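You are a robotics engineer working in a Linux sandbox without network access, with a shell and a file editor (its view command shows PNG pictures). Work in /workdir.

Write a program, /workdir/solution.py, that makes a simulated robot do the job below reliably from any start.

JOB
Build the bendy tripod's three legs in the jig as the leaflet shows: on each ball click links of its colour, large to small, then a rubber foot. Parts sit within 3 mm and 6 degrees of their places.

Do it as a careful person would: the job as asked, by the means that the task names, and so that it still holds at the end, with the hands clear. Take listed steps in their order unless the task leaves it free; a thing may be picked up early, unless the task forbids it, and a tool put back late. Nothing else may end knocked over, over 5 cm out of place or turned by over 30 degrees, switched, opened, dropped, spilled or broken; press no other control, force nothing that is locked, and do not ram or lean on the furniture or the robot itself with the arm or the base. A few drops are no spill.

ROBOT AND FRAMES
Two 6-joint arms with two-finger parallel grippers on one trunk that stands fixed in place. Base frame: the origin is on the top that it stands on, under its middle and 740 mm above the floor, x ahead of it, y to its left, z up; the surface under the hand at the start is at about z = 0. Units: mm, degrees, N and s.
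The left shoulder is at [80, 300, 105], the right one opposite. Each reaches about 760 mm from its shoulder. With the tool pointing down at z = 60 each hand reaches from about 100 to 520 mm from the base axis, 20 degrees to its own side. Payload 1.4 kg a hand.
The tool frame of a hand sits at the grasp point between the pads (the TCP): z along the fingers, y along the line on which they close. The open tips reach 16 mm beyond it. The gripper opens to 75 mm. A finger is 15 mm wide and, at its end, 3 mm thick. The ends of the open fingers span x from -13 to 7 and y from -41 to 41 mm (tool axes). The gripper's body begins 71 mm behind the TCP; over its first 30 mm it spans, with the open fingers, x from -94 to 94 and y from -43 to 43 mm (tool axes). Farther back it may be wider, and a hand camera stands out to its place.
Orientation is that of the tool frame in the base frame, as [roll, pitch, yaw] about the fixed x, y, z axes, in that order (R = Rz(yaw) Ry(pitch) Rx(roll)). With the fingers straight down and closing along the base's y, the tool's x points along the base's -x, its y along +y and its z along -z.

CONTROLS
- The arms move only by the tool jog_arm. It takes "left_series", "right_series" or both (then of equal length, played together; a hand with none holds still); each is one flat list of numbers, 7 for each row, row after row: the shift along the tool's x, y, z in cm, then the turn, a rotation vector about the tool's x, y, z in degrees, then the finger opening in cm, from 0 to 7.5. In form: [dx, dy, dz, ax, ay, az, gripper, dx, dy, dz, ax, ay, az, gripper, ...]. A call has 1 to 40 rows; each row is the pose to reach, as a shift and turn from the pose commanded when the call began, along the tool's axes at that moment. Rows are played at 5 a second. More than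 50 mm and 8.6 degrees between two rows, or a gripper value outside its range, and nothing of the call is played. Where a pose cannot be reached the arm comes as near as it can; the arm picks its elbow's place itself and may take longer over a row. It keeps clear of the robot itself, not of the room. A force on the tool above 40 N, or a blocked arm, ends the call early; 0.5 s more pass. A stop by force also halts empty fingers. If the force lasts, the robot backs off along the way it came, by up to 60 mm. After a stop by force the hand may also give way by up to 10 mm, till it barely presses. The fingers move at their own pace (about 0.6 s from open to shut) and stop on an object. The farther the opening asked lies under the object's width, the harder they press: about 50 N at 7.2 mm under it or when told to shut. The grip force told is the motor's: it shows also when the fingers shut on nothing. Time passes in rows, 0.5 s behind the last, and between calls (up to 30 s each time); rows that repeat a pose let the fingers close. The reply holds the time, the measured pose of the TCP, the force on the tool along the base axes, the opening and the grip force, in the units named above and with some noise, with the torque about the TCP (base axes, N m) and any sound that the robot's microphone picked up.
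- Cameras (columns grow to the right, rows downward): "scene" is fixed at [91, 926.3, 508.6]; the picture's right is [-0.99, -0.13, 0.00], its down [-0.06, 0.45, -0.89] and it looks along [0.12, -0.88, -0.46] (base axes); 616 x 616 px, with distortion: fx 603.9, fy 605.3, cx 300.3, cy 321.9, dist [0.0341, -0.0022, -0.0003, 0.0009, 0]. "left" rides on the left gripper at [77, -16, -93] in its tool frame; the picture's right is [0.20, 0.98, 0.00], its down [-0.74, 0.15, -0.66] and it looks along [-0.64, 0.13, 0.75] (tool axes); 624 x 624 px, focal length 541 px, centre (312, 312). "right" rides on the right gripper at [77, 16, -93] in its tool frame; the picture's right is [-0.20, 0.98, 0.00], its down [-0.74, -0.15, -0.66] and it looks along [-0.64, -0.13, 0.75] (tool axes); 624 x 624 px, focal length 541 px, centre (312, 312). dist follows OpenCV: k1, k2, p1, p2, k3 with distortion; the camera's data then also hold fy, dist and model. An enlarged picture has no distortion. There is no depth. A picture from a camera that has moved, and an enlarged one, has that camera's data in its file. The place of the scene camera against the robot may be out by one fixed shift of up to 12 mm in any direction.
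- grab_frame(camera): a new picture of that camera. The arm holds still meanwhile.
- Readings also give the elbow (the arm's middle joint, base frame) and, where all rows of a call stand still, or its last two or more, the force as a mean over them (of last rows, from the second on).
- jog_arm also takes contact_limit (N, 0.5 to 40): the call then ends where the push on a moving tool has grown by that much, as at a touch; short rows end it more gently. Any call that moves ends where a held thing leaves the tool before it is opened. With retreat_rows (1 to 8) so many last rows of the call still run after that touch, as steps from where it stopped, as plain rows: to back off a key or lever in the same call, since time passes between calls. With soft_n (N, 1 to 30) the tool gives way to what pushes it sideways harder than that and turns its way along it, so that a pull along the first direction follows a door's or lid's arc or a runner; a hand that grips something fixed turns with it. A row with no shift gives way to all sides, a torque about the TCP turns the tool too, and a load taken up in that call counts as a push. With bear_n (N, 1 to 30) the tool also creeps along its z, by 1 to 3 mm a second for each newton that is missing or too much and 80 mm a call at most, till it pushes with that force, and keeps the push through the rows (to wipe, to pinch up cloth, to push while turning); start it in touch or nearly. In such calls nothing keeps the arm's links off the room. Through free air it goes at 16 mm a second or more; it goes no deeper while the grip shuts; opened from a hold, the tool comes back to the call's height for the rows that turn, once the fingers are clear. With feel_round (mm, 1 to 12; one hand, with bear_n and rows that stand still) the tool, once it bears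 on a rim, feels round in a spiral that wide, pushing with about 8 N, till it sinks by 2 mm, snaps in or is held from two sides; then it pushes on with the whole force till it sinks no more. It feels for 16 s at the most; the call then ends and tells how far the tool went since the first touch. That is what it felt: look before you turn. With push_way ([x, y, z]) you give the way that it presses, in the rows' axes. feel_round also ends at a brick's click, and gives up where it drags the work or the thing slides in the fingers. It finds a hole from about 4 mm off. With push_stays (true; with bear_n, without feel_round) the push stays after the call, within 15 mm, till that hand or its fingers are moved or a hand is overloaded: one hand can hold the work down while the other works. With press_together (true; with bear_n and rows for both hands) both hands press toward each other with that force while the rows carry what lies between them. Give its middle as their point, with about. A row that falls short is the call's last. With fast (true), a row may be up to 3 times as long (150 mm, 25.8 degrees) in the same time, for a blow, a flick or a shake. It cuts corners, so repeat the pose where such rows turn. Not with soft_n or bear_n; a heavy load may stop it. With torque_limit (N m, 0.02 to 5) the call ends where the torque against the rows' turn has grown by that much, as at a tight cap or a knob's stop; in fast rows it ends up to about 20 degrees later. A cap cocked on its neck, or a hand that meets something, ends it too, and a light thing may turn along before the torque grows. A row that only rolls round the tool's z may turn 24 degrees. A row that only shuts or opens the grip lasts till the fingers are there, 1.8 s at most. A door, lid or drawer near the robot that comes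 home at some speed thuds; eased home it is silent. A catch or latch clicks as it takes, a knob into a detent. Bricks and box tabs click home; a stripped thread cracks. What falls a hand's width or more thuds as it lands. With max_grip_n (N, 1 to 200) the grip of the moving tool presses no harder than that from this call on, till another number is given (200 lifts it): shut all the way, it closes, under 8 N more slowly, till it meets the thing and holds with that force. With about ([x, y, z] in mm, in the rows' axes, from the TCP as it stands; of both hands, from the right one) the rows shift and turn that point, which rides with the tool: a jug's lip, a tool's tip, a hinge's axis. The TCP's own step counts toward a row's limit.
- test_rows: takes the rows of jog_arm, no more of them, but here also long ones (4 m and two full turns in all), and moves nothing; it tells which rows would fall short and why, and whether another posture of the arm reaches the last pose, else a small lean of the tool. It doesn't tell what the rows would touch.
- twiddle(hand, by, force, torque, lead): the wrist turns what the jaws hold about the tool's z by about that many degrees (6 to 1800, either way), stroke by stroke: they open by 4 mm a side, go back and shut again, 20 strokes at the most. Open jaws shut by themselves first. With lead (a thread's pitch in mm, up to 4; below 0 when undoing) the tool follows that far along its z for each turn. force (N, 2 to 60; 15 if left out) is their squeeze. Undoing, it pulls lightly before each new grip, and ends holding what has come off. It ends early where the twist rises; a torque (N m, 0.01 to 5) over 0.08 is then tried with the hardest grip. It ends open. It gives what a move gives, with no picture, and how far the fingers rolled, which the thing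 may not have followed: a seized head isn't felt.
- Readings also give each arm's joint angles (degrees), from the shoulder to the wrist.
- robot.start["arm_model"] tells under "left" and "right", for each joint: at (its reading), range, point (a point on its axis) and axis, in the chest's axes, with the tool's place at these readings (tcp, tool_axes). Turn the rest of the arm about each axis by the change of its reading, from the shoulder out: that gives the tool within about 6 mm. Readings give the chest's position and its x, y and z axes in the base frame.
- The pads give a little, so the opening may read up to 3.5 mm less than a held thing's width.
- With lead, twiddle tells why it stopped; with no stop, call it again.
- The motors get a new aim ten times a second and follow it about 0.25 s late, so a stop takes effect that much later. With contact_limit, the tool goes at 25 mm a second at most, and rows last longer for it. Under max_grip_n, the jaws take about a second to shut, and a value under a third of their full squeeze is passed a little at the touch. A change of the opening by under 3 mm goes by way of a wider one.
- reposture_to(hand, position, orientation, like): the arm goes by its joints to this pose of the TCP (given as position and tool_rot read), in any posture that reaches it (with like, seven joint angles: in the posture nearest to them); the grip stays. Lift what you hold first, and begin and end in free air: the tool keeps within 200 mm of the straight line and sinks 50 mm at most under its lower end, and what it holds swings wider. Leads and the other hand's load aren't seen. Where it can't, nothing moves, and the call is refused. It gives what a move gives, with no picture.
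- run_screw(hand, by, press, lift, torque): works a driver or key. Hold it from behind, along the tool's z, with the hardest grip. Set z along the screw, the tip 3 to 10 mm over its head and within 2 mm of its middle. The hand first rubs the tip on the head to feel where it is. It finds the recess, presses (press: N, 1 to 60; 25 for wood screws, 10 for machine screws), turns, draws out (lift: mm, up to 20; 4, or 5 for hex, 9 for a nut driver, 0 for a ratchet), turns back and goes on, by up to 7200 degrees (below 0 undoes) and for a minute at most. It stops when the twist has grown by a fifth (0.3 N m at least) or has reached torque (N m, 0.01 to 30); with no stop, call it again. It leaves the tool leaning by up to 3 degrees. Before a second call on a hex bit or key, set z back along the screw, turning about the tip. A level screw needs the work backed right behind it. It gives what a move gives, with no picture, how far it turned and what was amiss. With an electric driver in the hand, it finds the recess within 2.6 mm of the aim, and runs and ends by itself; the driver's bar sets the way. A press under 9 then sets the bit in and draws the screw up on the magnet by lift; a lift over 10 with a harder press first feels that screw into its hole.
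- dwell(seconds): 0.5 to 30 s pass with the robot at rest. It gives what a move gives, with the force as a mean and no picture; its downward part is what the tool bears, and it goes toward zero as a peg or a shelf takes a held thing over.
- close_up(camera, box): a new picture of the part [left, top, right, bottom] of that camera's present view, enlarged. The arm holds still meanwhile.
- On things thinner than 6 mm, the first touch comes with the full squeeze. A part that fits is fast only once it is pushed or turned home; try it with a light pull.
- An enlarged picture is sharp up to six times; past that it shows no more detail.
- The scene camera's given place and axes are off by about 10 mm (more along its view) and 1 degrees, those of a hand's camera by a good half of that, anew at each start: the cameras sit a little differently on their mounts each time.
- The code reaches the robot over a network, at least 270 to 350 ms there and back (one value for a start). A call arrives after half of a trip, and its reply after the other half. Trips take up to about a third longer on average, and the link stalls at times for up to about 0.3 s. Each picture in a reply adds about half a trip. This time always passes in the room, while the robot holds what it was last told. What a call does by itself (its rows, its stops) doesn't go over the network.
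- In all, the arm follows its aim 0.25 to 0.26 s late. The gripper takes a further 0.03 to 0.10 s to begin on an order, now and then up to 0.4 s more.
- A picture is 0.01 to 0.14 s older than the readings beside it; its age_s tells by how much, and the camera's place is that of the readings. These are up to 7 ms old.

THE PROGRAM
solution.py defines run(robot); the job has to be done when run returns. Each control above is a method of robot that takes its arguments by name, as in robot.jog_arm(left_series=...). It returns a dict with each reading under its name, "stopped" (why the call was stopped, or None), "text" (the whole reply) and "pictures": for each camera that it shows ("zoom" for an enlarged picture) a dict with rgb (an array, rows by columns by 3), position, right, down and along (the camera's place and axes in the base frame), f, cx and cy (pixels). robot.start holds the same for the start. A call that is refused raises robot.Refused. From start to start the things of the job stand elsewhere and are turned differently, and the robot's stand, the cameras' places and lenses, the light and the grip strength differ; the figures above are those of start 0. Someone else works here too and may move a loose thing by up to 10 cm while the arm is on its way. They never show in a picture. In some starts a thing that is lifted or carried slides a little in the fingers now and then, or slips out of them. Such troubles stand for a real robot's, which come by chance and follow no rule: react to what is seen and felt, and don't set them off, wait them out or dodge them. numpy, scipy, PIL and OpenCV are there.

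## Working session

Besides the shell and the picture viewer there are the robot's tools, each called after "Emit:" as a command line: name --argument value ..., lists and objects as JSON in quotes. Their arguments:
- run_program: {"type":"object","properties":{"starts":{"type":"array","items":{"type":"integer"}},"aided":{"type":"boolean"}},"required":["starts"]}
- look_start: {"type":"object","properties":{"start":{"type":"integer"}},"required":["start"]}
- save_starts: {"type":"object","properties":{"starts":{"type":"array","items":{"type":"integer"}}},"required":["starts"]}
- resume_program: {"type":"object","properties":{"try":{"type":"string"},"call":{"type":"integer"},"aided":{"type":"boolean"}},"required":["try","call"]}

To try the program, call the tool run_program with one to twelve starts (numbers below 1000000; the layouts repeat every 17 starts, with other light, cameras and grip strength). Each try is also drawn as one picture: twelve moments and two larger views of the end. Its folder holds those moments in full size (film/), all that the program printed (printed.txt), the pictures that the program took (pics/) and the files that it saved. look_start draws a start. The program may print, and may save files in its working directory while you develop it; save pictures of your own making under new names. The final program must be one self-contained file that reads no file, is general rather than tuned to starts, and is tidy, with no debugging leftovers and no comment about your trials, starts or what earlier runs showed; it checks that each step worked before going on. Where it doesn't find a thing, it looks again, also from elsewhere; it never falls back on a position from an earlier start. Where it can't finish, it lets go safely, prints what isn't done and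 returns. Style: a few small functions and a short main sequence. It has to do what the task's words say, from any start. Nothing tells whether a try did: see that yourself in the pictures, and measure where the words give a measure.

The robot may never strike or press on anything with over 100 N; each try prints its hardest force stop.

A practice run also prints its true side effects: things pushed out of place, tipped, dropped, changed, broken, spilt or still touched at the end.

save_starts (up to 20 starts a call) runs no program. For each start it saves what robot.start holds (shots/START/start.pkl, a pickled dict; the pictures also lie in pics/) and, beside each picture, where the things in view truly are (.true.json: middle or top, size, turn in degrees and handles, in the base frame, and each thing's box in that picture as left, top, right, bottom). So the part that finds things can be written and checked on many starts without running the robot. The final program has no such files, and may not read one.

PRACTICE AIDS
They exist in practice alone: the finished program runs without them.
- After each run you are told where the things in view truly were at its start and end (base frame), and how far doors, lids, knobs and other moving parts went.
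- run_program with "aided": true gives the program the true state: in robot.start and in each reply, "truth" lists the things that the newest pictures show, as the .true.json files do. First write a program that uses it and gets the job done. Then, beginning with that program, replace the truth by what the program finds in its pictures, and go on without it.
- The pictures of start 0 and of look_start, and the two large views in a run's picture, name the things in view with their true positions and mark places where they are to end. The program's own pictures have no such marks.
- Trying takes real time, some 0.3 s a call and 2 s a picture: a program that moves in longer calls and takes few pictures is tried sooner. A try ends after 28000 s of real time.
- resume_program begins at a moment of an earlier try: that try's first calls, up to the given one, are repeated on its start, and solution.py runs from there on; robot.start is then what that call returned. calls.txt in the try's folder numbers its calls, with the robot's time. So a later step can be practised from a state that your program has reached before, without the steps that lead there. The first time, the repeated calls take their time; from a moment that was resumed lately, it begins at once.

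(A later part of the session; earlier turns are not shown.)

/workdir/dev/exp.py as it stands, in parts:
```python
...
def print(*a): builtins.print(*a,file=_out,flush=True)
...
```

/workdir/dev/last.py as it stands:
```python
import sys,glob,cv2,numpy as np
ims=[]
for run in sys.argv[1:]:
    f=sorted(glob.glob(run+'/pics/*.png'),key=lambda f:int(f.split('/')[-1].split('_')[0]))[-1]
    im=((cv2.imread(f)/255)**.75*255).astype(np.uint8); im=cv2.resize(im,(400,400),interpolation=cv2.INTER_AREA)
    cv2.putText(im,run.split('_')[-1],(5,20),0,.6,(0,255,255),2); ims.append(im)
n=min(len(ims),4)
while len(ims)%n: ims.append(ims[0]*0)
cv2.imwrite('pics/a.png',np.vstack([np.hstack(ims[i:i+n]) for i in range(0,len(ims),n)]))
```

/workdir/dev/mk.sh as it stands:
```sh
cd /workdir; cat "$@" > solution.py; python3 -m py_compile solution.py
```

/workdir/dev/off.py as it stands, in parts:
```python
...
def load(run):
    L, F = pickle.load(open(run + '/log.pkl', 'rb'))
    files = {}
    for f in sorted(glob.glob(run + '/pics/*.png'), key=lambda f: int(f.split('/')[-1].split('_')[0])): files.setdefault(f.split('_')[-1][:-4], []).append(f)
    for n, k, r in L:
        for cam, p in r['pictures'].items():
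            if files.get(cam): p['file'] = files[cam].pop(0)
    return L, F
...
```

Emit:
run_program --starts '[127,128,129,130,131,132,133,134]' --aided false

```text
start 127: the program ran to its end; ended at 615 s after 425 calls; force stops 0; side effects: none; picture: runs/055_start127/film.png
truly, at the start (base frame, mm): large orange link middle [320.0, 159.0, 27.0], turned -6.0 degrees; medium orange link middle [312.0, -171.0, 25.0], turned -37.0 degrees; small orange link middle [373.0, 296.0, 22.0], turned -34.0 degrees; rubber foot middle [303.0, -245.0, 15.0], turned -143.0 degrees; large teal link middle [208.0, -286.0, 27.0], turned -89.0 degrees; medium teal link middle [377.0, 86.0, 25.0], turned -103.0 degrees; small teal link middle [372.0, -263.0, 22.0], turned -142.0 degrees; rubber foot middle [514.0, 267.0, 15.0], turned -85.0 degrees; large white link middle [292.0, 229.0, 27.0], turned 25.0 degrees; medium white link middle [190.0, 45.0, 25.0], turned 74.0 degrees; small white link middle [407.0, -75.0, 22.0], turned -158.0 degrees; bendy tripod head middle [279.0, -20.0, 46.0], turned -90.0 degrees; leaflet middle [564.0, -1.0, 133.0], turned -83.0 degrees
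truly, at the end (base frame, mm): large orange link middle [310.0, -21.0, 95.0], turned -18.0 degrees; medium orange link middle [310.0, -21.0, 135.0], turned -17.0 degrees; small orange link middle [310.0, -21.0, 170.0], turned -85.0 degrees; rubber foot middle [264.0, 6.0, 197.0], turned -99.0 degrees; small teal link middle [264.0, 6.0, 170.0], turned -94.0 degrees; rubber foot middle [310.0, -21.0, 197.0], turned -140.0 degrees; medium white link middle [264.0, -47.0, 135.0], turned 42.0 degrees; small white link middle [264.0, -47.0, 170.0], turned -140.0 degrees; rubber foot middle [264.0, -47.0, 197.0], turned 130.0 degrees; bendy tripod head middle [279.0, -21.0, 46.0], turned -90.0 degrees
Setback: a part has been moved.
Setback: a part has been moved.
All three legs are built.

start 128: the program ran to its end; ended at 613 s after 440 calls; force stops 0; side effects: none; picture: runs/055_start128/film.png
truly, at the start (base frame, mm): large orange link middle [317.0, 393.0, 27.0], turned 60.0 degrees; medium orange link middle [311.0, 315.0, 25.0], turned 47.0 degrees; small orange link middle [348.0, 127.0, 22.0], turned -164.0 degrees; rubber foot middle [375.0, -80.0, 15.0], turned 107.0 degrees; medium teal link middle [144.0, 158.0, 25.0], turned 95.0 degrees; rubber foot middle [193.0, 403.0, 15.0], turned -133.0 degrees; large white link middle [415.0, 479.0, 27.0], turned -25.0 degrees; medium white link middle [232.0, -100.0, 25.0], turned -76.0 degrees; small white link middle [239.0, 258.0, 22.0], turned -7.0 degrees; rubber foot middle [214.0, 350.0, 15.0], turned -21.0 degrees; leaflet middle [538.0, 171.0, 133.0], turned -92.0 degrees; bendy tripod head middle [229.0, 130.0, 46.0], turned -90.0 degrees
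truly, at the end (base frame, mm): large orange link middle [260.0, 130.0, 95.0], turned 2.0 degrees; medium orange link middle [260.0, 130.0, 135.0], turned -6.0 degrees; small orange link middle [260.0, 130.0, 170.0], turned -162.0 degrees; rubber foot middle [260.0, 130.0, 197.0], turned 117.0 degrees; large teal link middle [213.0, 156.0, 95.0], turned 39.0 degrees; medium teal link middle [213.0, 156.0, 135.0], turned 50.0 degrees; small teal link middle [213.0, 156.0, 170.0], turned 169.0 degrees; rubber foot middle [214.0, 103.0, 197.0], turned 103.0 degrees; large white link middle [214.0, 103.0, 95.0], turned -56.0 degrees; medium white link middle [214.0, 103.0, 135.0], turned -72.0 degrees; small white link middle [214.0, 103.0, 170.0], turned -68.0 degrees; rubber foot middle [213.0, 156.0, 197.0], turned -19.0 degrees; bendy tripod head middle [229.0, 130.0, 46.0], turned -89.0 degrees; leaflet middle [538.0, 171.0, 133.0], turned -92.0 degrees; dive filter middle [272.0, -795.0, 35.0], turned -90.0 degrees; anti-fog insert middle [310.0, -795.0, 26.0], turned -90.0 degrees
Setback: a part has been moved.
All three legs are built.

start 129: the program ran to its end; ended at 616 s after 422 calls; force stops 0; side effects: none; picture: runs/055_start129/film.png
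truly, at the start (base frame, mm): large orange link middle [408.0, 359.0, 27.0], turned -98.0 degrees; medium orange link middle [237.0, -412.0, 25.0], turned -112.0 degrees; small orange link middle [251.0, -166.0, 22.0], turned -144.0 degrees; rubber foot middle [353.0, -147.0, 15.0], turned 124.0 degrees; large teal link middle [365.0, -334.0, 27.0], turned 133.0 degrees; medium teal link middle [213.0, 103.0, 25.0], turned 57.0 degrees; small teal link middle [313.0, -219.0, 22.0], turned 14.0 degrees; rubber foot middle [403.0, -98.0, 15.0], turned 24.0 degrees; large white link middle [212.0, 257.0, 27.0], turned 85.0 degrees; medium white link middle [186.0, -395.0, 25.0], turned -8.0 degrees; small white link middle [246.0, 170.0, 22.0], turned -169.0 degrees; leaflet middle [586.0, 113.0, 133.0], turned -90.0 degrees; bendy tripod head middle [279.0, -20.0, 46.0], turned -90.0 degrees
truly, at the end (base frame, mm): large orange link middle [311.0, -20.0, 95.0], turned -161.0 degrees; medium orange link middle [311.0, -20.0, 135.0], turned -23.0 degrees; small orange link middle [311.0, -20.0, 170.0], turned -132.0 degrees; rubber foot middle [311.0, -20.0, 197.0], turned 145.0 degrees; large teal link middle [264.0, 7.0, 95.0], turned 144.0 degrees; medium teal link middle [264.0, 7.0, 135.0], turned 55.0 degrees; small teal link middle [264.0, 7.0, 170.0], turned 54.0 degrees; rubber foot middle [264.0, -47.0, 197.0], turned 46.0 degrees; large white link middle [264.0, -47.0, 95.0], turned -49.0 degrees; medium white link middle [264.0, -47.0, 135.0], turned 119.0 degrees; small white link middle [264.0, -47.0, 170.0], turned 174.0 degrees; rubber foot middle [264.0, 7.0, 197.0], turned -88.0 degrees; bendy tripod head middle [280.0, -20.0, 46.0], turned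 -90.0 degrees
All three legs are built.

start 130: the program ran to its end; ended at 603 s after 411 calls; force stops 0; side effects: none; picture: runs/055_start130/film.png
truly, at the start (base frame, mm): large orange link middle [134.0, 141.0, 27.0], turned -49.0 degrees; medium orange link middle [317.0, -295.0, 25.0], turned 127.0 degrees; small orange link middle [341.0, 499.0, 22.0], turned -114.0 degrees; rubber foot middle [117.0, -171.0, 15.0], turned -100.0 degrees; medium teal link middle [191.0, 118.0, 25.0], turned -63.0 degrees; small teal link middle [285.0, -119.0, 22.0], turned -90.0 degrees; large white link middle [310.0, 336.0, 27.0], turned -84.0 degrees; medium white link middle [415.0, 84.0, 25.0], turned 55.0 degrees; small white link middle [213.0, -55.0, 22.0], turned 162.0 degrees; rubber foot middle [251.0, 301.0, 15.0], turned -79.0 degrees; bendy tripod head middle [279.0, 80.0, 46.0], turned -90.0 degrees; leaflet middle [564.0, 36.0, 133.0], turned -93.0 degrees
truly, at the end (base frame, mm): large orange link middle [310.0, 80.0, 95.0], turned -55.0 degrees; medium orange link middle [310.0, 80.0, 135.0], turned 179.0 degrees; small orange link middle [310.0, 80.0, 170.0], turned 169.0 degrees; rubber foot middle [310.0, 80.0, 197.0], turned -43.0 degrees; large teal link middle [264.0, 106.0, 95.0], turned -35.0 degrees; medium teal link middle [264.0, 106.0, 135.0], turned -105.0 degrees; small teal link middle [264.0, 106.0, 170.0], turned -72.0 degrees; rubber foot middle [264.0, 106.0, 197.0], turned -164.0 degrees; large white link middle [264.0, 53.0, 95.0], turned -90.0 degrees; medium white link middle [264.0, 53.0, 135.0], turned 59.0 degrees; small white link middle [264.0, 53.0, 170.0], turned 178.0 degrees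; rubber foot middle [264.0, 53.0, 197.0], turned -151.0 degrees; bendy tripod head middle [279.0, 80.0, 46.0], turned -89.0 degrees
All three legs are built.

start 131: the program ran to its end; ended at 598 s after 422 calls; force stops 0; side effects: none; picture: runs/055_start131/film.png
truly, at the start (base frame, mm): large orange link middle [149.0, 194.0, 27.0], turned 147.0 degrees; medium orange link middle [261.0, 197.0, 25.0], turned 16.0 degrees; small orange link middle [188.0, 73.0, 22.0], turned 175.0 degrees; rubber foot middle [239.0, -276.0, 15.0], turned -161.0 degrees; medium teal link middle [261.0, 484.0, 25.0], turned 177.0 degrees; small teal link middle [357.0, -234.0, 22.0], turned -110.0 degrees; rubber foot middle [197.0, 137.0, 15.0], turned -170.0 degrees; large white link middle [404.0, 212.0, 27.0], turned 111.0 degrees; medium white link middle [329.0, -85.0, 25.0], turned -6.0 degrees; small white link middle [404.0, 49.0, 22.0], turned 152.0 degrees; rubber foot middle [326.0, 270.0, 15.0], turned 39.0 degrees; leaflet middle [565.0, 159.0, 133.0], turned -88.0 degrees; bendy tripod head middle [279.0, 80.0, 46.0], turned -90.0 degrees
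truly, at the end (base frame, mm): large orange link middle [310.0, 79.0, 95.0], turned 127.0 degrees; medium orange link middle [310.0, 79.0, 135.0], turned -6.0 degrees; small orange link middle [310.0, 79.0, 170.0], turned 165.0 degrees; rubber foot middle [264.0, 107.0, 197.0], turned -132.0 degrees; medium teal link middle [264.0, 107.0, 135.0], turned 73.0 degrees; small teal link middle [264.0, 107.0, 170.0], turned -93.0 degrees; rubber foot middle [263.0, 53.0, 197.0], turned 159.0 degrees; medium white link middle [263.0, 53.0, 135.0], turned 15.0 degrees; small white link middle [263.0, 53.0, 170.0], turned 166.0 degrees; rubber foot middle [310.0, 79.0, 197.0], turned 3.0 degrees; bendy tripod head middle [279.0, 80.0, 46.0], turned -91.0 degrees; leaflet middle [565.0, 159.0, 133.0], turned -88.0 degrees
All three legs are built.

start 132: the program ran to its end; ended at 742 s after 498 calls; force stops 0; side effects: none; picture: runs/055_start132/film.png
truly, at the start (base frame, mm): large orange link middle [317.0, 260.0, 27.0], turned -108.0 degrees; medium orange link middle [113.0, -126.0, 25.0], turned -146.0 degrees; small orange link middle [198.0, 400.0, 22.0], turned -1.0 degrees; rubber foot middle [289.0, -172.0, 15.0], turned -47.0 degrees; large teal link middle [133.0, 43.0, 27.0], turned -50.0 degrees; medium teal link middle [176.0, 106.0, 25.0], turned 67.0 degrees; small teal link middle [173.0, -90.0, 22.0], turned -69.0 degrees; rubber foot middle [329.0, 315.0, 15.0], turned 171.0 degrees; large white link middle [201.0, 200.0, 27.0], turned 107.0 degrees; medium white link middle [300.0, -290.0, 25.0], turned -24.0 degrees; small white link middle [424.0, -30.0, 22.0], turned 136.0 degrees; rubber foot middle [229.0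, 509.0, 15.0], turned 18.0 degrees; bendy tripod head middle [279.0, 80.0, 46.0], turned -90.0 degrees; leaflet middle [588.0, 83.0, 133.0], turned -86.0 degrees
truly, at the end (base frame, mm): large orange link middle [311.0, 79.0, 95.0], turned -141.0 degrees; medium orange link middle [311.0, 79.0, 135.0], turned 19.0 degrees; small orange link middle [311.0, 79.0, 170.0], turned -111.0 degrees; rubber foot middle [264.0, 53.0, 197.0], turned -33.0 degrees; large teal link middle [264.0, 106.0, 95.0], turned -33.0 degrees; medium teal link middle [264.0, 106.0, 135.0], turned 91.0 degrees; small teal link middle [264.0, 106.0, 170.0], turned -47.0 degrees; rubber foot middle [311.0, 79.0, 197.0], turned 126.0 degrees; large white link middle [264.0, 53.0, 95.0], turned 93.0 degrees; medium white link middle [264.0, 53.0, 135.0], turned 71.0 degrees; small white link middle [264.0, 53.0, 170.0], turned 103.0 degrees; rubber foot middle [264.0, 106.0, 197.0], turned -79.0 degrees; bendy tripod head middle [280.0, 79.0, 46.0], turned -90.0 degrees
Setback: the medium orange link slipped out.
Setback: a part has been moved.
All three legs are built.

start 133: the program ran to its end; ended at 567 s after 414 calls; force stops 0; side effects: none; picture: runs/055_start133/film.png
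truly, at the start (base frame, mm): large orange link middle [224.0, 318.0, 27.0], turned -105.0 degrees; medium orange link middle [185.0, 216.0, 25.0], turned 92.0 degrees; small orange link middle [292.0, 532.0, 22.0], turned 0.0 degrees; rubber foot middle [133.0, 42.0, 15.0], turned 149.0 degrees; large teal link middle [340.0, 3.0, 27.0], turned -124.0 degrees; medium teal link middle [294.0, 367.0, 25.0], turned 103.0 degrees; small teal link middle [424.0, 54.0, 22.0], turned -103.0 degrees; rubber foot middle [365.0, 285.0, 15.0], turned -93.0 degrees; large white link middle [307.0, 484.0, 27.0], turned 174.0 degrees; medium white link middle [411.0, 211.0, 25.0], turned -30.0 degrees; small white link middle [197.0, -54.0, 22.0], turned -49.0 degrees; rubber foot middle [148.0, 104.0, 15.0], turned 29.0 degrees; leaflet middle [588.0, 197.0, 133.0], turned -94.0 degrees; bendy tripod head middle [279.0, 130.0, 46.0], turned -90.0 degrees
truly, at the end (base frame, mm): large orange link middle [311.0, 129.0, 95.0], turned -170.0 degrees; medium orange link middle [311.0, 129.0, 135.0], turned 90.0 degrees; small orange link middle [311.0, 129.0, 170.0], turned -73.0 degrees; rubber foot middle [311.0, 129.0, 197.0], turned -174.0 degrees; large teal link middle [264.0, 156.0, 95.0], turned -149.0 degrees; medium teal link middle [264.0, 156.0, 135.0], turned 35.0 degrees; small teal link middle [264.0, 156.0, 170.0], turned -125.0 degrees; rubber foot middle [264.0, 103.0, 197.0], turned -131.0 degrees; large white link middle [264.0, 103.0, 95.0], turned 108.0 degrees; medium white link middle [264.0, 103.0, 135.0], turned -20.0 degrees; small white link middle [264.0, 103.0, 170.0], turned -25.0 degrees; rubber foot middle [264.0, 156.0, 197.0], turned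 26.0 degrees; bendy tripod head middle [280.0, 129.0, 46.0], turned -90.0 degrees
All three legs are built.

start 134: the program ran to its end; ended at 650 s after 466 calls; force stops 0; side effects: none; picture: runs/055_start134/film.png
truly, at the start (base frame, mm): large orange link middle [381.0, 361.0, 27.0], turned 162.0 degrees; medium orange link middle [227.0, 192.0, 25.0], turned -162.0 degrees; small orange link middle [286.0, 283.0, 22.0], turned 46.0 degrees; rubber foot middle [253.0, -10.0, 15.0], turned 157.0 degrees; large teal link middle [213.0, 25.0, 27.0], turned 71.0 degrees; medium teal link middle [474.0, 387.0, 25.0], turned -2.0 degrees; small teal link middle [155.0, 111.0, 22.0], turned -59.0 degrees; rubber foot middle [569.0, 309.0, 15.0], turned -89.0 degrees; large white link middle [368.0, -1.0, 27.0], turned -45.0 degrees; medium white link middle [165.0, -40.0, 25.0], turned -63.0 degrees; small white link middle [57.0, 77.0, 22.0], turned -9.0 degrees; rubber foot middle [419.0, 467.0, 15.0], turned 132.0 degrees; bendy tripod head middle [325.0, 142.0, 46.0], turned -135.0 degrees; leaflet middle [497.0, -102.0, 133.0], turned -136.0 degrees
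truly, at the end (base frame, mm): large orange link middle [347.0, 119.0, 95.0], turned 105.0 degrees; medium orange link middle [347.0, 119.0, 135.0], turned -176.0 degrees; small orange link middle [347.0, 119.0, 170.0], turned 11.0 degrees; rubber foot middle [347.0, 119.0, 197.0], turned -177.0 degrees; large teal link middle [333.0, 171.0, 95.0], turned 85.0 degrees; medium teal link middle [333.0, 171.0, 135.0], turned -62.0 degrees; small teal link middle [333.0, 171.0, 170.0], turned -50.0 degrees; rubber foot middle [333.0, 171.0, 197.0], turned -115.0 degrees; large white link middle [295.0, 133.0, 95.0], turned 10.0 degrees; medium white link middle [295.0, 133.0, 135.0], turned -27.0 degrees; small white link middle [295.0, 133.0, 170.0], turned 77.0 degrees; rubber foot middle [295.0, 133.0, 197.0], turned 177.0 degrees; bendy tripod head middle [325.0, 141.0, 46.0], turned -135.0 degrees; leaflet middle [497.0, -102.0, 133.0], turned -136.0 degrees
Setback: a part has been moved.
Setback: the rubber foot slipped out.
All three legs are built.
```

```bash
cd /workdir && export OMP_NUM_THREADS=1; python3 dev/last.py runs/054_start120 runs/054_start124 runs/055_start127 runs/055_start131; cmp solution.py keep/cand3.py && cp solution.py keep/final3.py && mkdir -p keep/src_final3 && cp src/*.py keep/src_final3/ && echo saved
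```

```text
saved
```

View /workdir/pics/a.png

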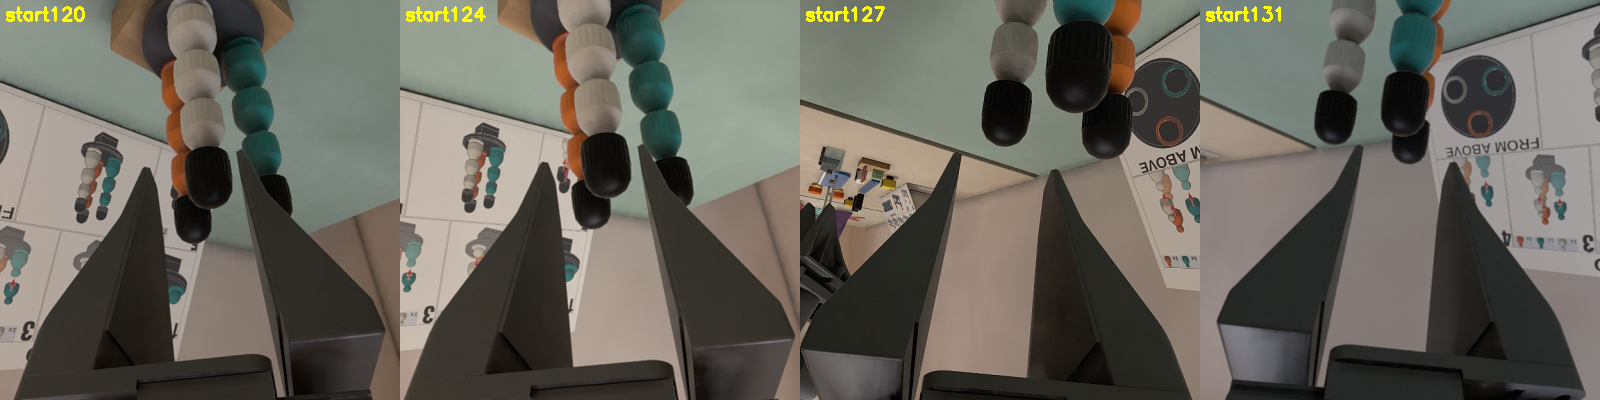

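View /workdir/runs/055_start127/film.png

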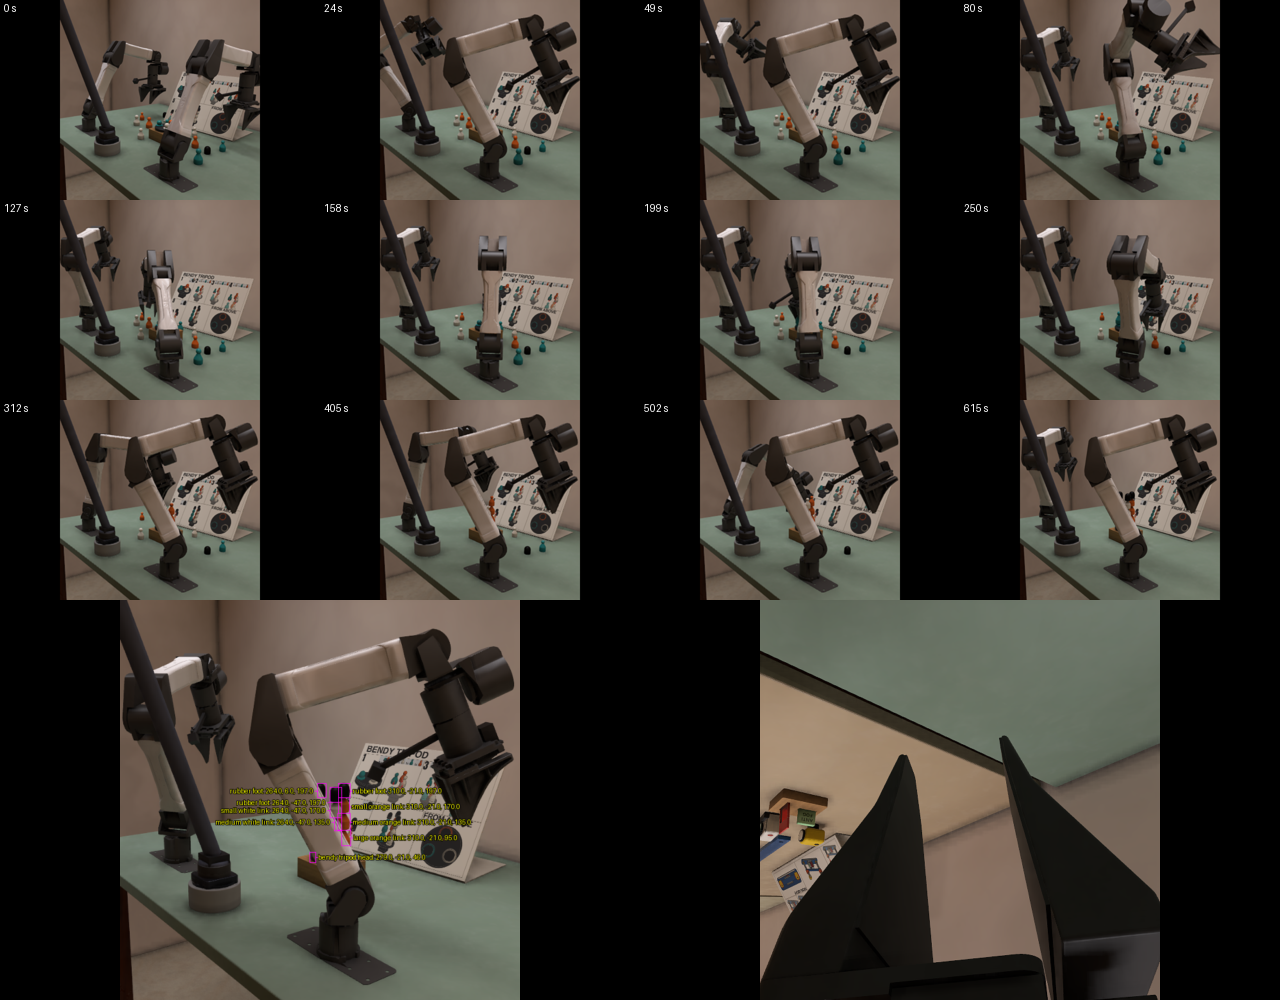

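View /workdir/runs/055_start134/film.png

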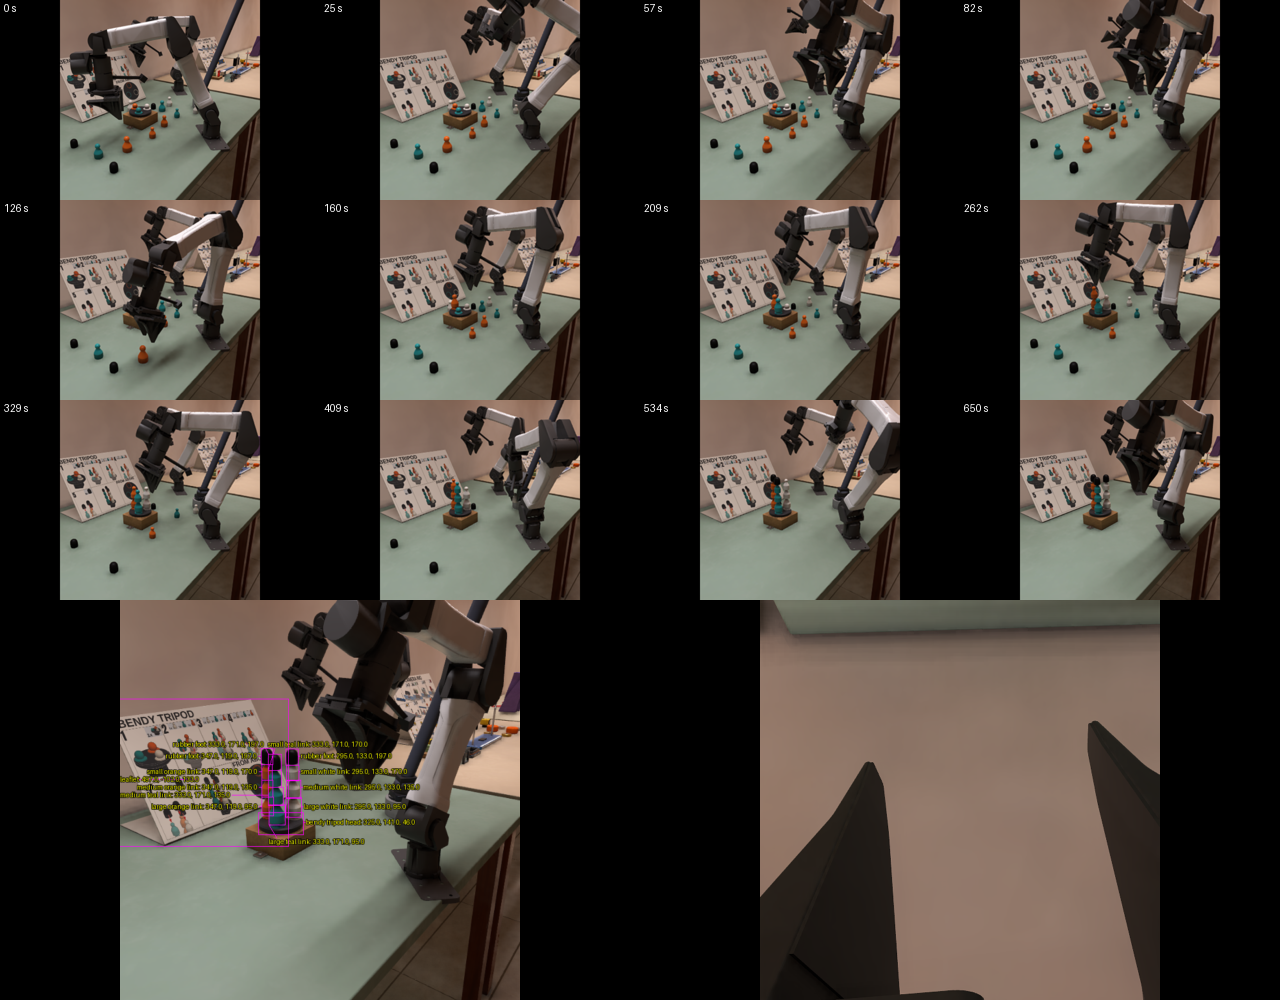

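```bash
cd /workdir && for d in runs/054_* runs/055_*; do cmp -s $d/solution.py solution.py && s=same || s=DIFF; echo "$d $s snaps=$(grep -c -i snap $d/calls.txt) thuds=$(grep -c -i thud $d/calls.txt) | $(tr '\n' ' ' < $d/printed.txt)"; done; head -5 runs/055_start132/calls.txt | cut -c1-250
```

```text
runs/054_start118 same snaps=0 thuds=0 | All three legs are built. 
runs/054_start119 same snaps=0 thuds=0 | Setback: the rubber foot slipped out. All three legs are built. 
runs/054_start120 same snaps=0 thuds=0 | All three legs are built. 
runs/054_start121 same snaps=0 thuds=0 | All three legs are built. 
runs/054_start122 same snaps=0 thuds=0 | All three legs are built. 
runs/054_start123 same snaps=0 thuds=0 | All three legs are built. 
runs/054_start124 same snaps=0 thuds=0 | All three legs are built. 
runs/054_start125 same snaps=0 thuds=0 | All three legs are built. 
runs/054_start126 same snaps=0 thuds=0 | All three legs are built. 
runs/055_start127 same snaps=0 thuds=0 | Setback: a part has been moved. Setback: a part has been moved. All three legs are built. 
runs/055_start128 same snaps=0 thuds=0 | Setback: a part has been moved. All three legs are built. 
runs/055_start129 same snaps=0 thuds=0 | All three legs are built. 
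runs/055_start130 same snaps=0 thuds=0 | All three legs are built. 
runs/055_start131 same snaps=0 thuds=0 | All three legs are built. 
runs/055_start132 same snaps=0 thuds=0 | Setback: the medium orange link slipped out. Setback: a part has been moved. All three legs are built. 
runs/055_start133 same snaps=0 thuds=0 | All three legs are built. 
runs/055_start134 same snaps=0 thuds=0 | Setback: a part has been moved. Setback: the rubber foot slipped out. All three legs are built. 
1 1.9 s jog_arm
2 4.0 s jog_arm
3 6.1 s jog_arm
4 8.1 s jog_arm
5 12.9 s jog_arm
```

```bash
cd /workdir && cat dev/hook.py; ls runs/055_start127/pics | head -8; ls runs/055_start127/pics | wc -l
```

```text
# ======================= dev hook (not part of the final program)
import pickle as _pk, time as _time, traceback as _tb
np.set_printoptions(precision=1, suppress=True, linewidth=220)
_dbg = open('dbg.txt', 'w'); _LOG = []; _FITS = []
def dbg(*a): print(len(_LOG) - 1, *a, file=_dbg, flush=True)
class _Proxy:
    def __init__(s, robot):
        s.robot = robot; s.start = robot.start; s.Refused = robot.Refused; _LOG.append(('start', {}, s.strip(robot.start)))
    def strip(s, r):
        r = dict(r); r['pictures'] = {k: {a: b for a, b in p.items() if a != 'rgb'} for k, p in (r.get('pictures') or {}).items()}; return r
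    def __getattr__(s, n):
        def call(**k):
            r = getattr(s.robot, n)(**k); _LOG.append((n, k, s.strip(r)))
            snd = [l for l in r['text'].splitlines() if l.startswith('heard')]
            if snd or r.get('stopped'): dbg('   !!', r.get('stopped'), snd)
            return r
        return call
_run = run
def run(robot):
    t = _time.process_time()
    try: _run(_Proxy(robot))
    except Exception: dbg(_tb.format_exc()); raise
    finally:
        _pk.dump((_LOG, _FITS), open('log.pkl', 'wb')); dbg('mem', __import__('resource').getrusage(0).ru_maxrss // 1024, 'cpu', round(_time.process_time() - t), 'clock', [r['clock'] for _, _, r in _LOG if 'clock' in r][-1])
def _truth():
    for n, k, r in _LOG[::-1]:
        if r.get('truth') is not None and n in ('grab_frame', 'start'): return r['truth']
    return []
def _near(piece):
    c = [t for t in _truth() if t['name'] == name(piece)]
    return min(c, key=lambda t: np.linalg.norm(np.array(t['centre']) - middle(piece))) if c else None
_tag = [None]
def _wrap(n, before=None, after=None, tag=False):
    if n not in globals(): return
    f = globals()[n]
    def w(*a, **k):
        if before: before(*a, **k)
        old = _tag[0]
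        if tag: _tag[0] = n
        try: r = f(*a, **k)
        except Setback as e: dbg('  SETBACK in', n, e, _sup() if n.startswith('meas') else ''); raise
        finally: _tag[0] = old
        if after: after(r, *a, **k)
        return r
    globals()[n] = w
_vi = View.__init__
def _init(s, *a): _vi(s, *a); s.index = len(_LOG) - 1
View.__init__ = _init
_last = [None]
def _fit_after(r, view, *a, **k):
    _last[0] = r
    if _tag[0]: _FITS.append((_tag[0], view.index, view.place, view.axes, [tuple(p) for p in r.pieces], r.support, r.shown))
_wrap('fit', after=_fit_after)
def _sup(): return ' '.join(f'{s:.2f}/{h:.2f}' for s, h in zip(_last[0].support, _last[0].shown))
def _m(r, *a, **k):
    p = _last[0].pieces[0]; t = _near(p)
    dbg('  measure', r is not None, p.base, _sup(), t and p.base[:2] - t['centre'][:2])
_wrap('measure_part', after=_m, tag=True)
def _mh(r, arm, *a, **k):
    h = arm.held; w = carried(h, *arm.pose); t = _near(w)
    dbg('  held', h.base, f'tilt {np.degrees(np.arctan2(-h.axis[0], -h.axis[2])):.1f} side {np.degrees(h.axis[1]):.1f}', _sup(), 'w', round(arm.width, 1), 'world', w.base, np.degrees(w.axis[:2]), t and (t['centre'], t.get('tilt')))
_wrap('measure_held', after=_mh, tag=True)
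def _ml(r, *a, **k):
    dbg('  legs', _sup(), _last[0].pieces[0].base, np.degrees(_last[0].pieces[0].axis[:2]), [(t['centre'], t.get('tilt')) for t in map(_near, [p for p in _last[0].pieces if p.kind != 'stud']) if t][-3:])
_wrap('measure_legs', after=_ml, tag=True)
_wrap('pick', before=lambda b, mark, arm, tilt, *a, **k: dbg('PICK', name(mark.piece), mark.piece.base, '' if upright(mark.piece) else mark.piece.axis, arm.side, tilt, 'clock', [r['clock'] for _, _, r in _LOG if 'clock' in r][-1]))
_wrap('click_on', before=lambda b, arm, leg: dbg('CLICK', leg))
_wrap('free_spot', after=lambda r, b, arm, *a: dbg('DOWN', r, 'tilt', grip_tilt(arm.held), release_tilt(arm.held)))
_wrap('search', before=lambda *a: dbg('SEARCH', a[1][:2]), after=lambda r, b, p: dbg('  found', [(m.piece.base, m.piece.axis, round(m.trust, 2)) for m in b.loose(*p[:2])], 'others', [(name(m.piece), m.piece.base, round(m.trust, 2)) for m in b.loose() if m.trust < 1 and m.piece[:2] != p[:2]]))
_wrap('survey', after=lambda r, b: dbg('survey', b.head, b.leaflet, len(b.marks), *[a.errors for a in b.arms]))
_wrap('measure_joint', after=lambda r, b, arm, leg, *a: dbg('  below', _sup(), 'shift', middle(r) - middle(b.leg(leg)[-1]), np.degrees(r.axis[:2])), tag=True)
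_pi = [0]
def _pb(arm, tcp, *a): _pi[0] = len(_LOG); dbg('  press from', arm.pose[0] - tcp)
def _pa(r, arm, tcp, *a):
    J = [x[2] for x in _LOG[_pi[0] - 8:] if x[0] == 'jog_arm']; J = J[-(len(_LOG) - _pi[0]) - 1:]; s = arm.side
    dbg('  press', arm.heard('snap'), 'end', arm.pose[0] - tcp, 'z', np.array([j[s + '_position'][2] - J[0][s + '_position'][2] for j in J[1:]]), 'fz', np.array([j[s + '_wrist_force'][2] for j in J]).round().astype(int))
_wrap('press', before=_pb, after=_pa)
_wrap('draw_out', before=lambda b, mark, arm, plan, h, op, shift: dbg('DRAW', name(mark.piece), mark.piece.base, mark.piece.axis, arm.side, plan.tilt, plan.azimuth, plan.cost, h, op, shift), after=lambda r, b, mark, *a: dbg('  drawn', [(m.piece.base, m.piece.axis, round(m.trust, 2)) for m in b.loose(*mark.piece[:2])]))
_wrap('close_in', after=lambda r, b, mark, arm, plan, *a: dbg('  closed in', 'aside', round(float(np.degrees(plan.axes[2, 1])), 1), 'skew', round(float(wrapped(plan.azimuth - azimuth_of(mark.piece.axis)))), 'cost', round(float(plan.cost), 1)))
000_left.json
000_left.png
000_right.json
000_right.png
000_scene.json
000_scene.png
008_left.json
008_left.png
206
```

```bash
cd /workdir && sh dev/mk.sh src/[a-z]_*.py dev/hook.py && echo built
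```

```text
built
```

Emit:
run_program --starts '[127,128,132,134]' --aided true

```text
start 127: the program ran to its end; ended at 599 s after 422 calls; force stops 0; side effects: none; picture: runs/056_start127/film.png
truly, at the start (base frame, mm): large orange link middle [320.0, 159.0, 27.0], turned -6.0 degrees; medium orange link middle [312.0, -171.0, 25.0], turned -37.0 degrees; small orange link middle [373.0, 296.0, 22.0], turned -34.0 degrees; rubber foot middle [303.0, -245.0, 15.0], turned -143.0 degrees; large teal link middle [208.0, -286.0, 27.0], turned -89.0 degrees; medium teal link middle [377.0, 86.0, 25.0], turned -103.0 degrees; small teal link middle [372.0, -263.0, 22.0], turned -142.0 degrees; rubber foot middle [514.0, 267.0, 15.0], turned -85.0 degrees; large white link middle [292.0, 229.0, 27.0], turned 25.0 degrees; medium white link middle [190.0, 45.0, 25.0], turned 74.0 degrees; small white link middle [407.0, -75.0, 22.0], turned -158.0 degrees; bendy tripod head middle [279.0, -20.0, 46.0], turned -90.0 degrees; leaflet middle [564.0, -1.0, 133.0], turned -83.0 degrees
truly, at the end (base frame, mm): large orange link middle [309.0, -21.0, 95.0], turned -18.0 degrees; medium orange link middle [309.0, -21.0, 135.0], turned -16.0 degrees; small orange link middle [309.0, -21.0, 170.0], turned -86.0 degrees; rubber foot middle [263.0, 6.0, 197.0], turned -98.0 degrees; small teal link middle [263.0, 6.0, 170.0], turned -95.0 degrees; rubber foot middle [309.0, -21.0, 197.0], turned -139.0 degrees; medium white link middle [263.0, -47.0, 135.0], turned 41.0 degrees; small white link middle [263.0, -47.0, 170.0], turned -140.0 degrees; rubber foot middle [263.0, -47.0, 197.0], turned 130.0 degrees; bendy tripod head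 middle [278.0, -21.0, 46.0], turned -90.0 degrees
All three legs are built.

start 128: the program ran to its end; ended at 599 s after 433 calls; force stops 0; side effects: none; picture: runs/056_start128/film.png
truly, at the start (base frame, mm): large orange link middle [317.0, 393.0, 27.0], turned 60.0 degrees; medium orange link middle [311.0, 315.0, 25.0], turned 47.0 degrees; small orange link middle [348.0, 127.0, 22.0], turned -164.0 degrees; rubber foot middle [375.0, -80.0, 15.0], turned 107.0 degrees; medium teal link middle [144.0, 158.0, 25.0], turned 95.0 degrees; rubber foot middle [193.0, 403.0, 15.0], turned -133.0 degrees; large white link middle [415.0, 479.0, 27.0], turned -25.0 degrees; medium white link middle [232.0, -100.0, 25.0], turned -76.0 degrees; small white link middle [239.0, 258.0, 22.0], turned -7.0 degrees; rubber foot middle [214.0, 350.0, 15.0], turned -21.0 degrees; leaflet middle [538.0, 171.0, 133.0], turned -92.0 degrees; bendy tripod head middle [229.0, 130.0, 46.0], turned -90.0 degrees
truly, at the end (base frame, mm): large orange link middle [260.0, 130.0, 95.0], turned 2.0 degrees; medium orange link middle [260.0, 130.0, 135.0], turned 5.0 degrees; small orange link middle [260.0, 130.0, 170.0], turned -163.0 degrees; rubber foot middle [260.0, 130.0, 197.0], turned 117.0 degrees; large teal link middle [214.0, 156.0, 95.0], turned 38.0 degrees; medium teal link middle [214.0, 156.0, 135.0], turned 50.0 degrees; small teal link middle [214.0, 156.0, 170.0], turned 169.0 degrees; rubber foot middle [214.0, 103.0, 197.0], turned 103.0 degrees; large white link middle [214.0, 103.0, 95.0], turned -52.0 degrees; medium white link middle [214.0, 103.0, 135.0], turned -72.0 degrees; small white link middle [214.0, 103.0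, 170.0], turned -68.0 degrees; rubber foot middle [214.0, 156.0, 197.0], turned -19.0 degrees; bendy tripod head middle [229.0, 130.0, 46.0], turned -89.0 degrees; leaflet middle [538.0, 171.0, 133.0], turned -92.0 degrees; dive filter middle [272.0, -795.0, 35.0], turned -90.0 degrees; anti-fog insert middle [310.0, -795.0, 26.0], turned -90.0 degrees
Setback: a part has been moved.
All three legs are built.

start 132: the program ran to its end; ended at 611 s after 426 calls; force stops 0; side effects: none; picture: runs/056_start132/film.png
truly, at the start (base frame, mm): large orange link middle [317.0, 260.0, 27.0], turned -108.0 degrees; medium orange link middle [113.0, -126.0, 25.0], turned -146.0 degrees; small orange link middle [198.0, 400.0, 22.0], turned -1.0 degrees; rubber foot middle [289.0, -172.0, 15.0], turned -47.0 degrees; large teal link middle [133.0, 43.0, 27.0], turned -50.0 degrees; medium teal link middle [176.0, 106.0, 25.0], turned 67.0 degrees; small teal link middle [173.0, -90.0, 22.0], turned -69.0 degrees; rubber foot middle [329.0, 315.0, 15.0], turned 171.0 degrees; large white link middle [201.0, 200.0, 27.0], turned 107.0 degrees; medium white link middle [300.0, -290.0, 25.0], turned -24.0 degrees; small white link middle [424.0, -30.0, 22.0], turned 136.0 degrees; rubber foot middle [229.0, 509.0, 15.0], turned 18.0 degrees; bendy tripod head middle [279.0, 80.0, 46.0], turned -90.0 degrees; leaflet middle [588.0, 83.0, 133.0], turned -86.0 degrees
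truly, at the end (base frame, mm): large orange link middle [310.0, 79.0, 95.0], turned -141.0 degrees; medium orange link middle [310.0, 79.0, 135.0], turned -97.0 degrees; small orange link middle [310.0, 79.0, 170.0], turned -111.0 degrees; rubber foot middle [264.0, 53.0, 197.0], turned -33.0 degrees; large teal link middle [264.0, 106.0, 95.0], turned -32.0 degrees; medium teal link middle [264.0, 106.0, 135.0], turned 31.0 degrees; small teal link middle [264.0, 106.0, 170.0], turned -47.0 degrees; rubber foot middle [310.0, 79.0, 197.0], turned 126.0 degrees; large white link middle [264.0, 53.0, 95.0], turned 93.0 degrees; medium white link middle [264.0, 53.0, 135.0], turned 30.0 degrees; small white link middle [264.0, 53.0, 170.0], turned 105.0 degrees; rubber foot middle [264.0, 106.0, 197.0], turned -79.0 degrees; bendy tripod head middle [279.0, 79.0, 46.0], turned -90.0 degrees
Setback: a part has been moved.
All three legs are built.

start 134: the program ran to its end; ended at 527 s after 401 calls; force stops 0; side effects: none; picture: runs/056_start134/film.png
truly, at the start (base frame, mm): large orange link middle [381.0, 361.0, 27.0], turned 162.0 degrees; medium orange link middle [227.0, 192.0, 25.0], turned -162.0 degrees; small orange link middle [286.0, 283.0, 22.0], turned 46.0 degrees; rubber foot middle [253.0, -10.0, 15.0], turned 157.0 degrees; large teal link middle [213.0, 25.0, 27.0], turned 71.0 degrees; medium teal link middle [474.0, 387.0, 25.0], turned -2.0 degrees; small teal link middle [155.0, 111.0, 22.0], turned -59.0 degrees; rubber foot middle [569.0, 309.0, 15.0], turned -89.0 degrees; large white link middle [368.0, -1.0, 27.0], turned -45.0 degrees; medium white link middle [165.0, -40.0, 25.0], turned -63.0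 degrees; small white link middle [57.0, 77.0, 22.0], turned -9.0 degrees; rubber foot middle [419.0, 467.0, 15.0], turned 132.0 degrees; bendy tripod head middle [325.0, 142.0, 46.0], turned -135.0 degrees; leaflet middle [497.0, -102.0, 133.0], turned -136.0 degrees
truly, at the end (base frame, mm): large orange link middle [347.0, 120.0, 95.0], turned 119.0 degrees; medium orange link middle [347.0, 120.0, 135.0], turned -176.0 degrees; small orange link middle [347.0, 120.0, 170.0], turned 10.0 degrees; rubber foot middle [347.0, 120.0, 197.0], turned -176.0 degrees; large teal link middle [333.0, 172.0, 95.0], turned 85.0 degrees; medium teal link middle [333.0, 172.0, 135.0], turned -60.0 degrees; small teal link middle [333.0, 172.0, 170.0], turned -50.0 degrees; rubber foot middle [333.0, 172.0, 197.0], turned -115.0 degrees; large white link middle [295.0, 134.0, 95.0], turned 9.0 degrees; medium white link middle [295.0, 134.0, 135.0], turned -25.0 degrees; small white link middle [295.0, 134.0, 170.0], turned 77.0 degrees; rubber foot middle [295.0, 134.0, 197.0], turned 72.0 degrees; bendy tripod head middle [325.0, 142.0, 46.0], turned -135.0 degrees; leaflet middle [497.0, -102.0, 133.0], turned -136.0 degrees
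All three legs are built.
```

```bash
cd /workdir && cp keep/final3.py solution.py && cmp solution.py runs/055_start134/solution.py && echo restored; for d in runs/056_*; do echo == $d; grep -n -B3 -A3 "moved\|slipped" $d/dbg.txt | cut -c1-200 | head -50; done
```

```text
restored
== runs/056_start127
== runs/056_start128
16-87   press True end [-0.  -0.6  0.1] z [ -2.1  -5.2  -8.2 -11.1 -13.4 -14.7 -15.8 -15.5] fz [-1  0  1  0  1  1  2  6  2]
17-90   legs 0.60/0.51 0.84/1.00 0.98/0.37 0.87/0.86 [257.3 127.1   0.6] [ 1.3 -0.1] [([260.0, 130.0, 95.0], 0)]
18-90 PICK large white link [412.2 478.8   0. ]  left 27 clock 149.1
19:93   SETBACK in close_in a part has been moved 
20:93   SETBACK in pick a part has been moved 
21-93 PICK large white link [488.  452.2   0. ]  left 27 clock 157.0
22-95   measure True [488.3 449.5   0.3] 0.91/1.00 [-2.7 -0.5]
23-99   measure True [487.9 450.5   0. ] 0.83/1.00 [-3.1  0.5]
== runs/056_start132
32-114   press True end [ 0.5 -0.2  0.3] z [ -1.4  -4.8  -8.4 -12.1 -14.7 -16.1 -17.1 -16.7] fz [-1  0  0  1  0  0  3  3  1]
33-117   legs 0.91/0.19 0.95/0.75 0.94/0.84 0.86/0.51 0.78/1.00 [308.6  82.9  -2.3] [ 0.6 -1.1] [([311.0, 80.0, 95.0], 0), ([264.0, 53.0, 95.0], 0)]
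34-117 PICK large teal link [130.5  44.9   0. ]  left 27 clock 190.6
35:120   SETBACK in close_in a part has been moved 
36:120   SETBACK in pick a part has been moved 
37-120 PICK large teal link [130.5  44.9   0. ]  left 27 clock 203.3
38-122   measure True [129.7  45.4   1.5] 0.97/1.00 [-3.3  2.4]
39-124   measure True [129.9  45.8   1.2] 0.93/1.00 [-3.1  2.8]
== runs/056_start134
```

```bash
cd /workdir && export OMP_NUM_THREADS=1 && cat > dev/jumps.py <<'E'
import sys,pickle,numpy as np
for run in sys.argv[1:]:
    L,_=pickle.load(open(run+'/log.pkl','rb')); last={}
    print('==',run)
    for i,(n,k,r) in enumerate(L):
        if n not in('grab_frame','start') or not r.get('truth'): continue
        for t in r['truth']:
            if 'link' not in t['name']: continue
            c=np.array(t['centre'])
            if t['name'] in last and c[2]<30:
                j,p=last[t['name']]
                if p[2]<30 and np.linalg.norm(c-p)>4:
                    tc=np.array([x[2][s+'_position'] for x in L[j:i+1] for s in('left','right') if s+'_position' in x[2]])
                    print(t['name'],p,'->',c,'tilt',t.get('tilt'),'calls',j,i,'nearest tcp',np.linalg.norm(tc-p,axis=1).min().round())
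            last[t['name']]=i,c
E
python3 dev/jumps.py runs/056_*; cmp solution.py keep/final3.py && echo final in place
```

```text
== runs/056_start127
== runs/056_start128
large white link [415. 479.  27.] -> [491. 450.  27.] tilt 0 calls 90 93 nearest tcp 67.0
== runs/056_start132
medium teal link [176. 106.  25.] -> [165. 185.  25.] tilt 0 calls 117 120 nearest tcp 93.0
== runs/056_start134
final in place
```

```bash
cd /workdir && for s in 127 134; do for r in 055 056; do echo $r $s: $(ls runs/${r}_start$s/pics/*.png | sed 's/.*\///; s/.png//; s/_left/L/; s/_right/R/' | tail -n +30 | tr '\n' ' '); done; done; grep -n "PICK\|CLICK" runs/056_start127/dbg.txt | cut -c1-110; grep -n "PICK" runs/056_start134/dbg.txt | cut -c1-110
```

```text
055 127: 079R 082R 089R 093R 096R 112R 115R 119R 125R 129R 133R 146R 150R 152R 158R 162R 166R 181R 184R 186R 188R 193R 197R 199R 211R 214L 216L 221L 226L 231L 233L 246L 249L 251L 256L 260L 266L 277L 281L 283L 292L 294L 297L 309L 313R 315R 321R 325R 329R 343R 348R 350R 356R 359R 362R 376R 379L 382L 389L 392L 395L 408L 412R 414R 419R 422R 425R 439R 443L 445L 451L 455L 457L 469L
056 127: 080R 083R 089R 093R 096R 110R 112R 117R 123R 126R 128R 143R 147R 149R 157R 160R 162R 175R 178R 180R 185R 188R 191R 201R 205L 209L 218L 221L 224L 238L 240L 242L 248L 251L 256L 268L 271L 274L 279L 281L 284L 298L 301R 306R 314R 317R 322R 337R 341R 344R 350R 353R 358R 371R 374L 377L 384L 387L 389L 402L 406R 409R 415R 418R 422R 436R 440L 443L 450L 453L 455L 467L
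055 134: 078L 082L 084L 090L 093L 096L 109L 113L 115L 121L 124L 126L 141L 145L 148L 153L 157L 160L 173L 175L 178L 183L 186L 188L 201L 205L 207L 212L 216L 219L 231L 234L 236L 241L 245L 247L 259L 263L 265L 270L 273L 276L 290L 292L 295L 300L 303L 306L 319L 322L 325L 331L 334L 336L 348L 352L 354L 359L 362L 364L 377L 380L 384L 390L 393L 396L 408L 411L 413L 420L 427L 429L 431L 433L 436L 438L 440L 442L 444L 446L 448L 450L 452L 458L 461L 466L 471L 485L 487L 492L 496L 499L 511L
056 134: 079L 083L 090L 094L 097L 115L 119L 121L 127L 130L 132L 147L 150L 153L 158L 162L 166L 180L 182L 185L 190L 193L 197L 209L 213L 215L 221L 224L 227L 239L 242L 244L 250L 253L 256L 267L 270L 272L 278L 281L 284L 298L 300L 302L 307L 310L 314L 326L 330L 332L 337L 340L 342L 355L 358L 360L 366L 369L 371L 382L 386L 390L 395L 397L 400L 413L 416L 418L 424L 428L 432L 444L
2:60 PICK large orange link [315.8 157.4   0. ]  right 22 clock 99.7
7:70 CLICK orange
18:88 PICK large teal link [ 206.7 -284.8    0. ]  right 22 clock 153.3
23:99 CLICK teal
34:117 PICK large white link [288.7 228.3   0. ]  right 32 clock 194.1
39:129 CLICK white
50:146 PICK medium orange link [ 308.9 -170.     0. ]  right 22 clock 234.0
55:155 CLICK orange
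66:170 PICK medium teal link [373.3  85.8   0. ]  left 22 clock 263.2
71:185 CLICK teal
82:204 PICK medium white link [188.1  44.6   0. ]  left 22 clock 307.9
87:213 CLICK white
98:232 PICK small orange link [370.5 295.3   0. ]  left 27 clock 342.9
103:242 CLICK orange
114:260 PICK small teal link [ 369.1 -260.8    0. ]  right 27 clock 378.6
119:275 CLICK teal
130:297 PICK small white link [403.4 -74.1   0. ]  right 27 clock 425.3
135:309 CLICK white
146:329 PICK rubber foot [510.5 266.9   0. ]  left 32 clock 464.5
151:341 CLICK orange
162:359 PICK rubber foot [ 300.1 -244.8    0. ]  right 27 clock 506.5
167:371 CLICK teal
178:391 PICK rubber foot [32.2 77.5  0. ]  left 38 clock 549.0
183:404 CLICK white
2:60 PICK large orange link [374. 360.   0.]  left 22 clock 96.8
18:94 PICK large teal link [210.5  25.1   0. ]  left 22 clock 151.1
34:122 PICK large white link [364.1  -0.3   0. ]  left 27 clock 186.2
50:152 PICK medium orange link [223.9 192.3   0. ]  left 22 clock 224.2
66:179 PICK medium teal link [468.3 385.4   0. ]  left 22 clock 255.2
82:206 PICK medium white link [163.5 -39.3   0. ]  left 22 clock 287.9
98:232 PICK small orange link [283.1 282.5   0. ]  left 22 clock 319.4
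114:261 PICK small teal link [153.4 111.5   0. ]  left 22 clock 352.4
130:288 PICK small white link [55.4 78.   0. ]  left 27 clock 384.0
146:315 PICK rubber foot [250.6  -8.5   0. ]  left 32 clock 418.9
162:341 PICK rubber foot [561.6 308.8   0. ]  left 32 clock 451.2
178:370 PICK rubber foot [414.9 465.4   0. ]  left 32 clock 486.2
```

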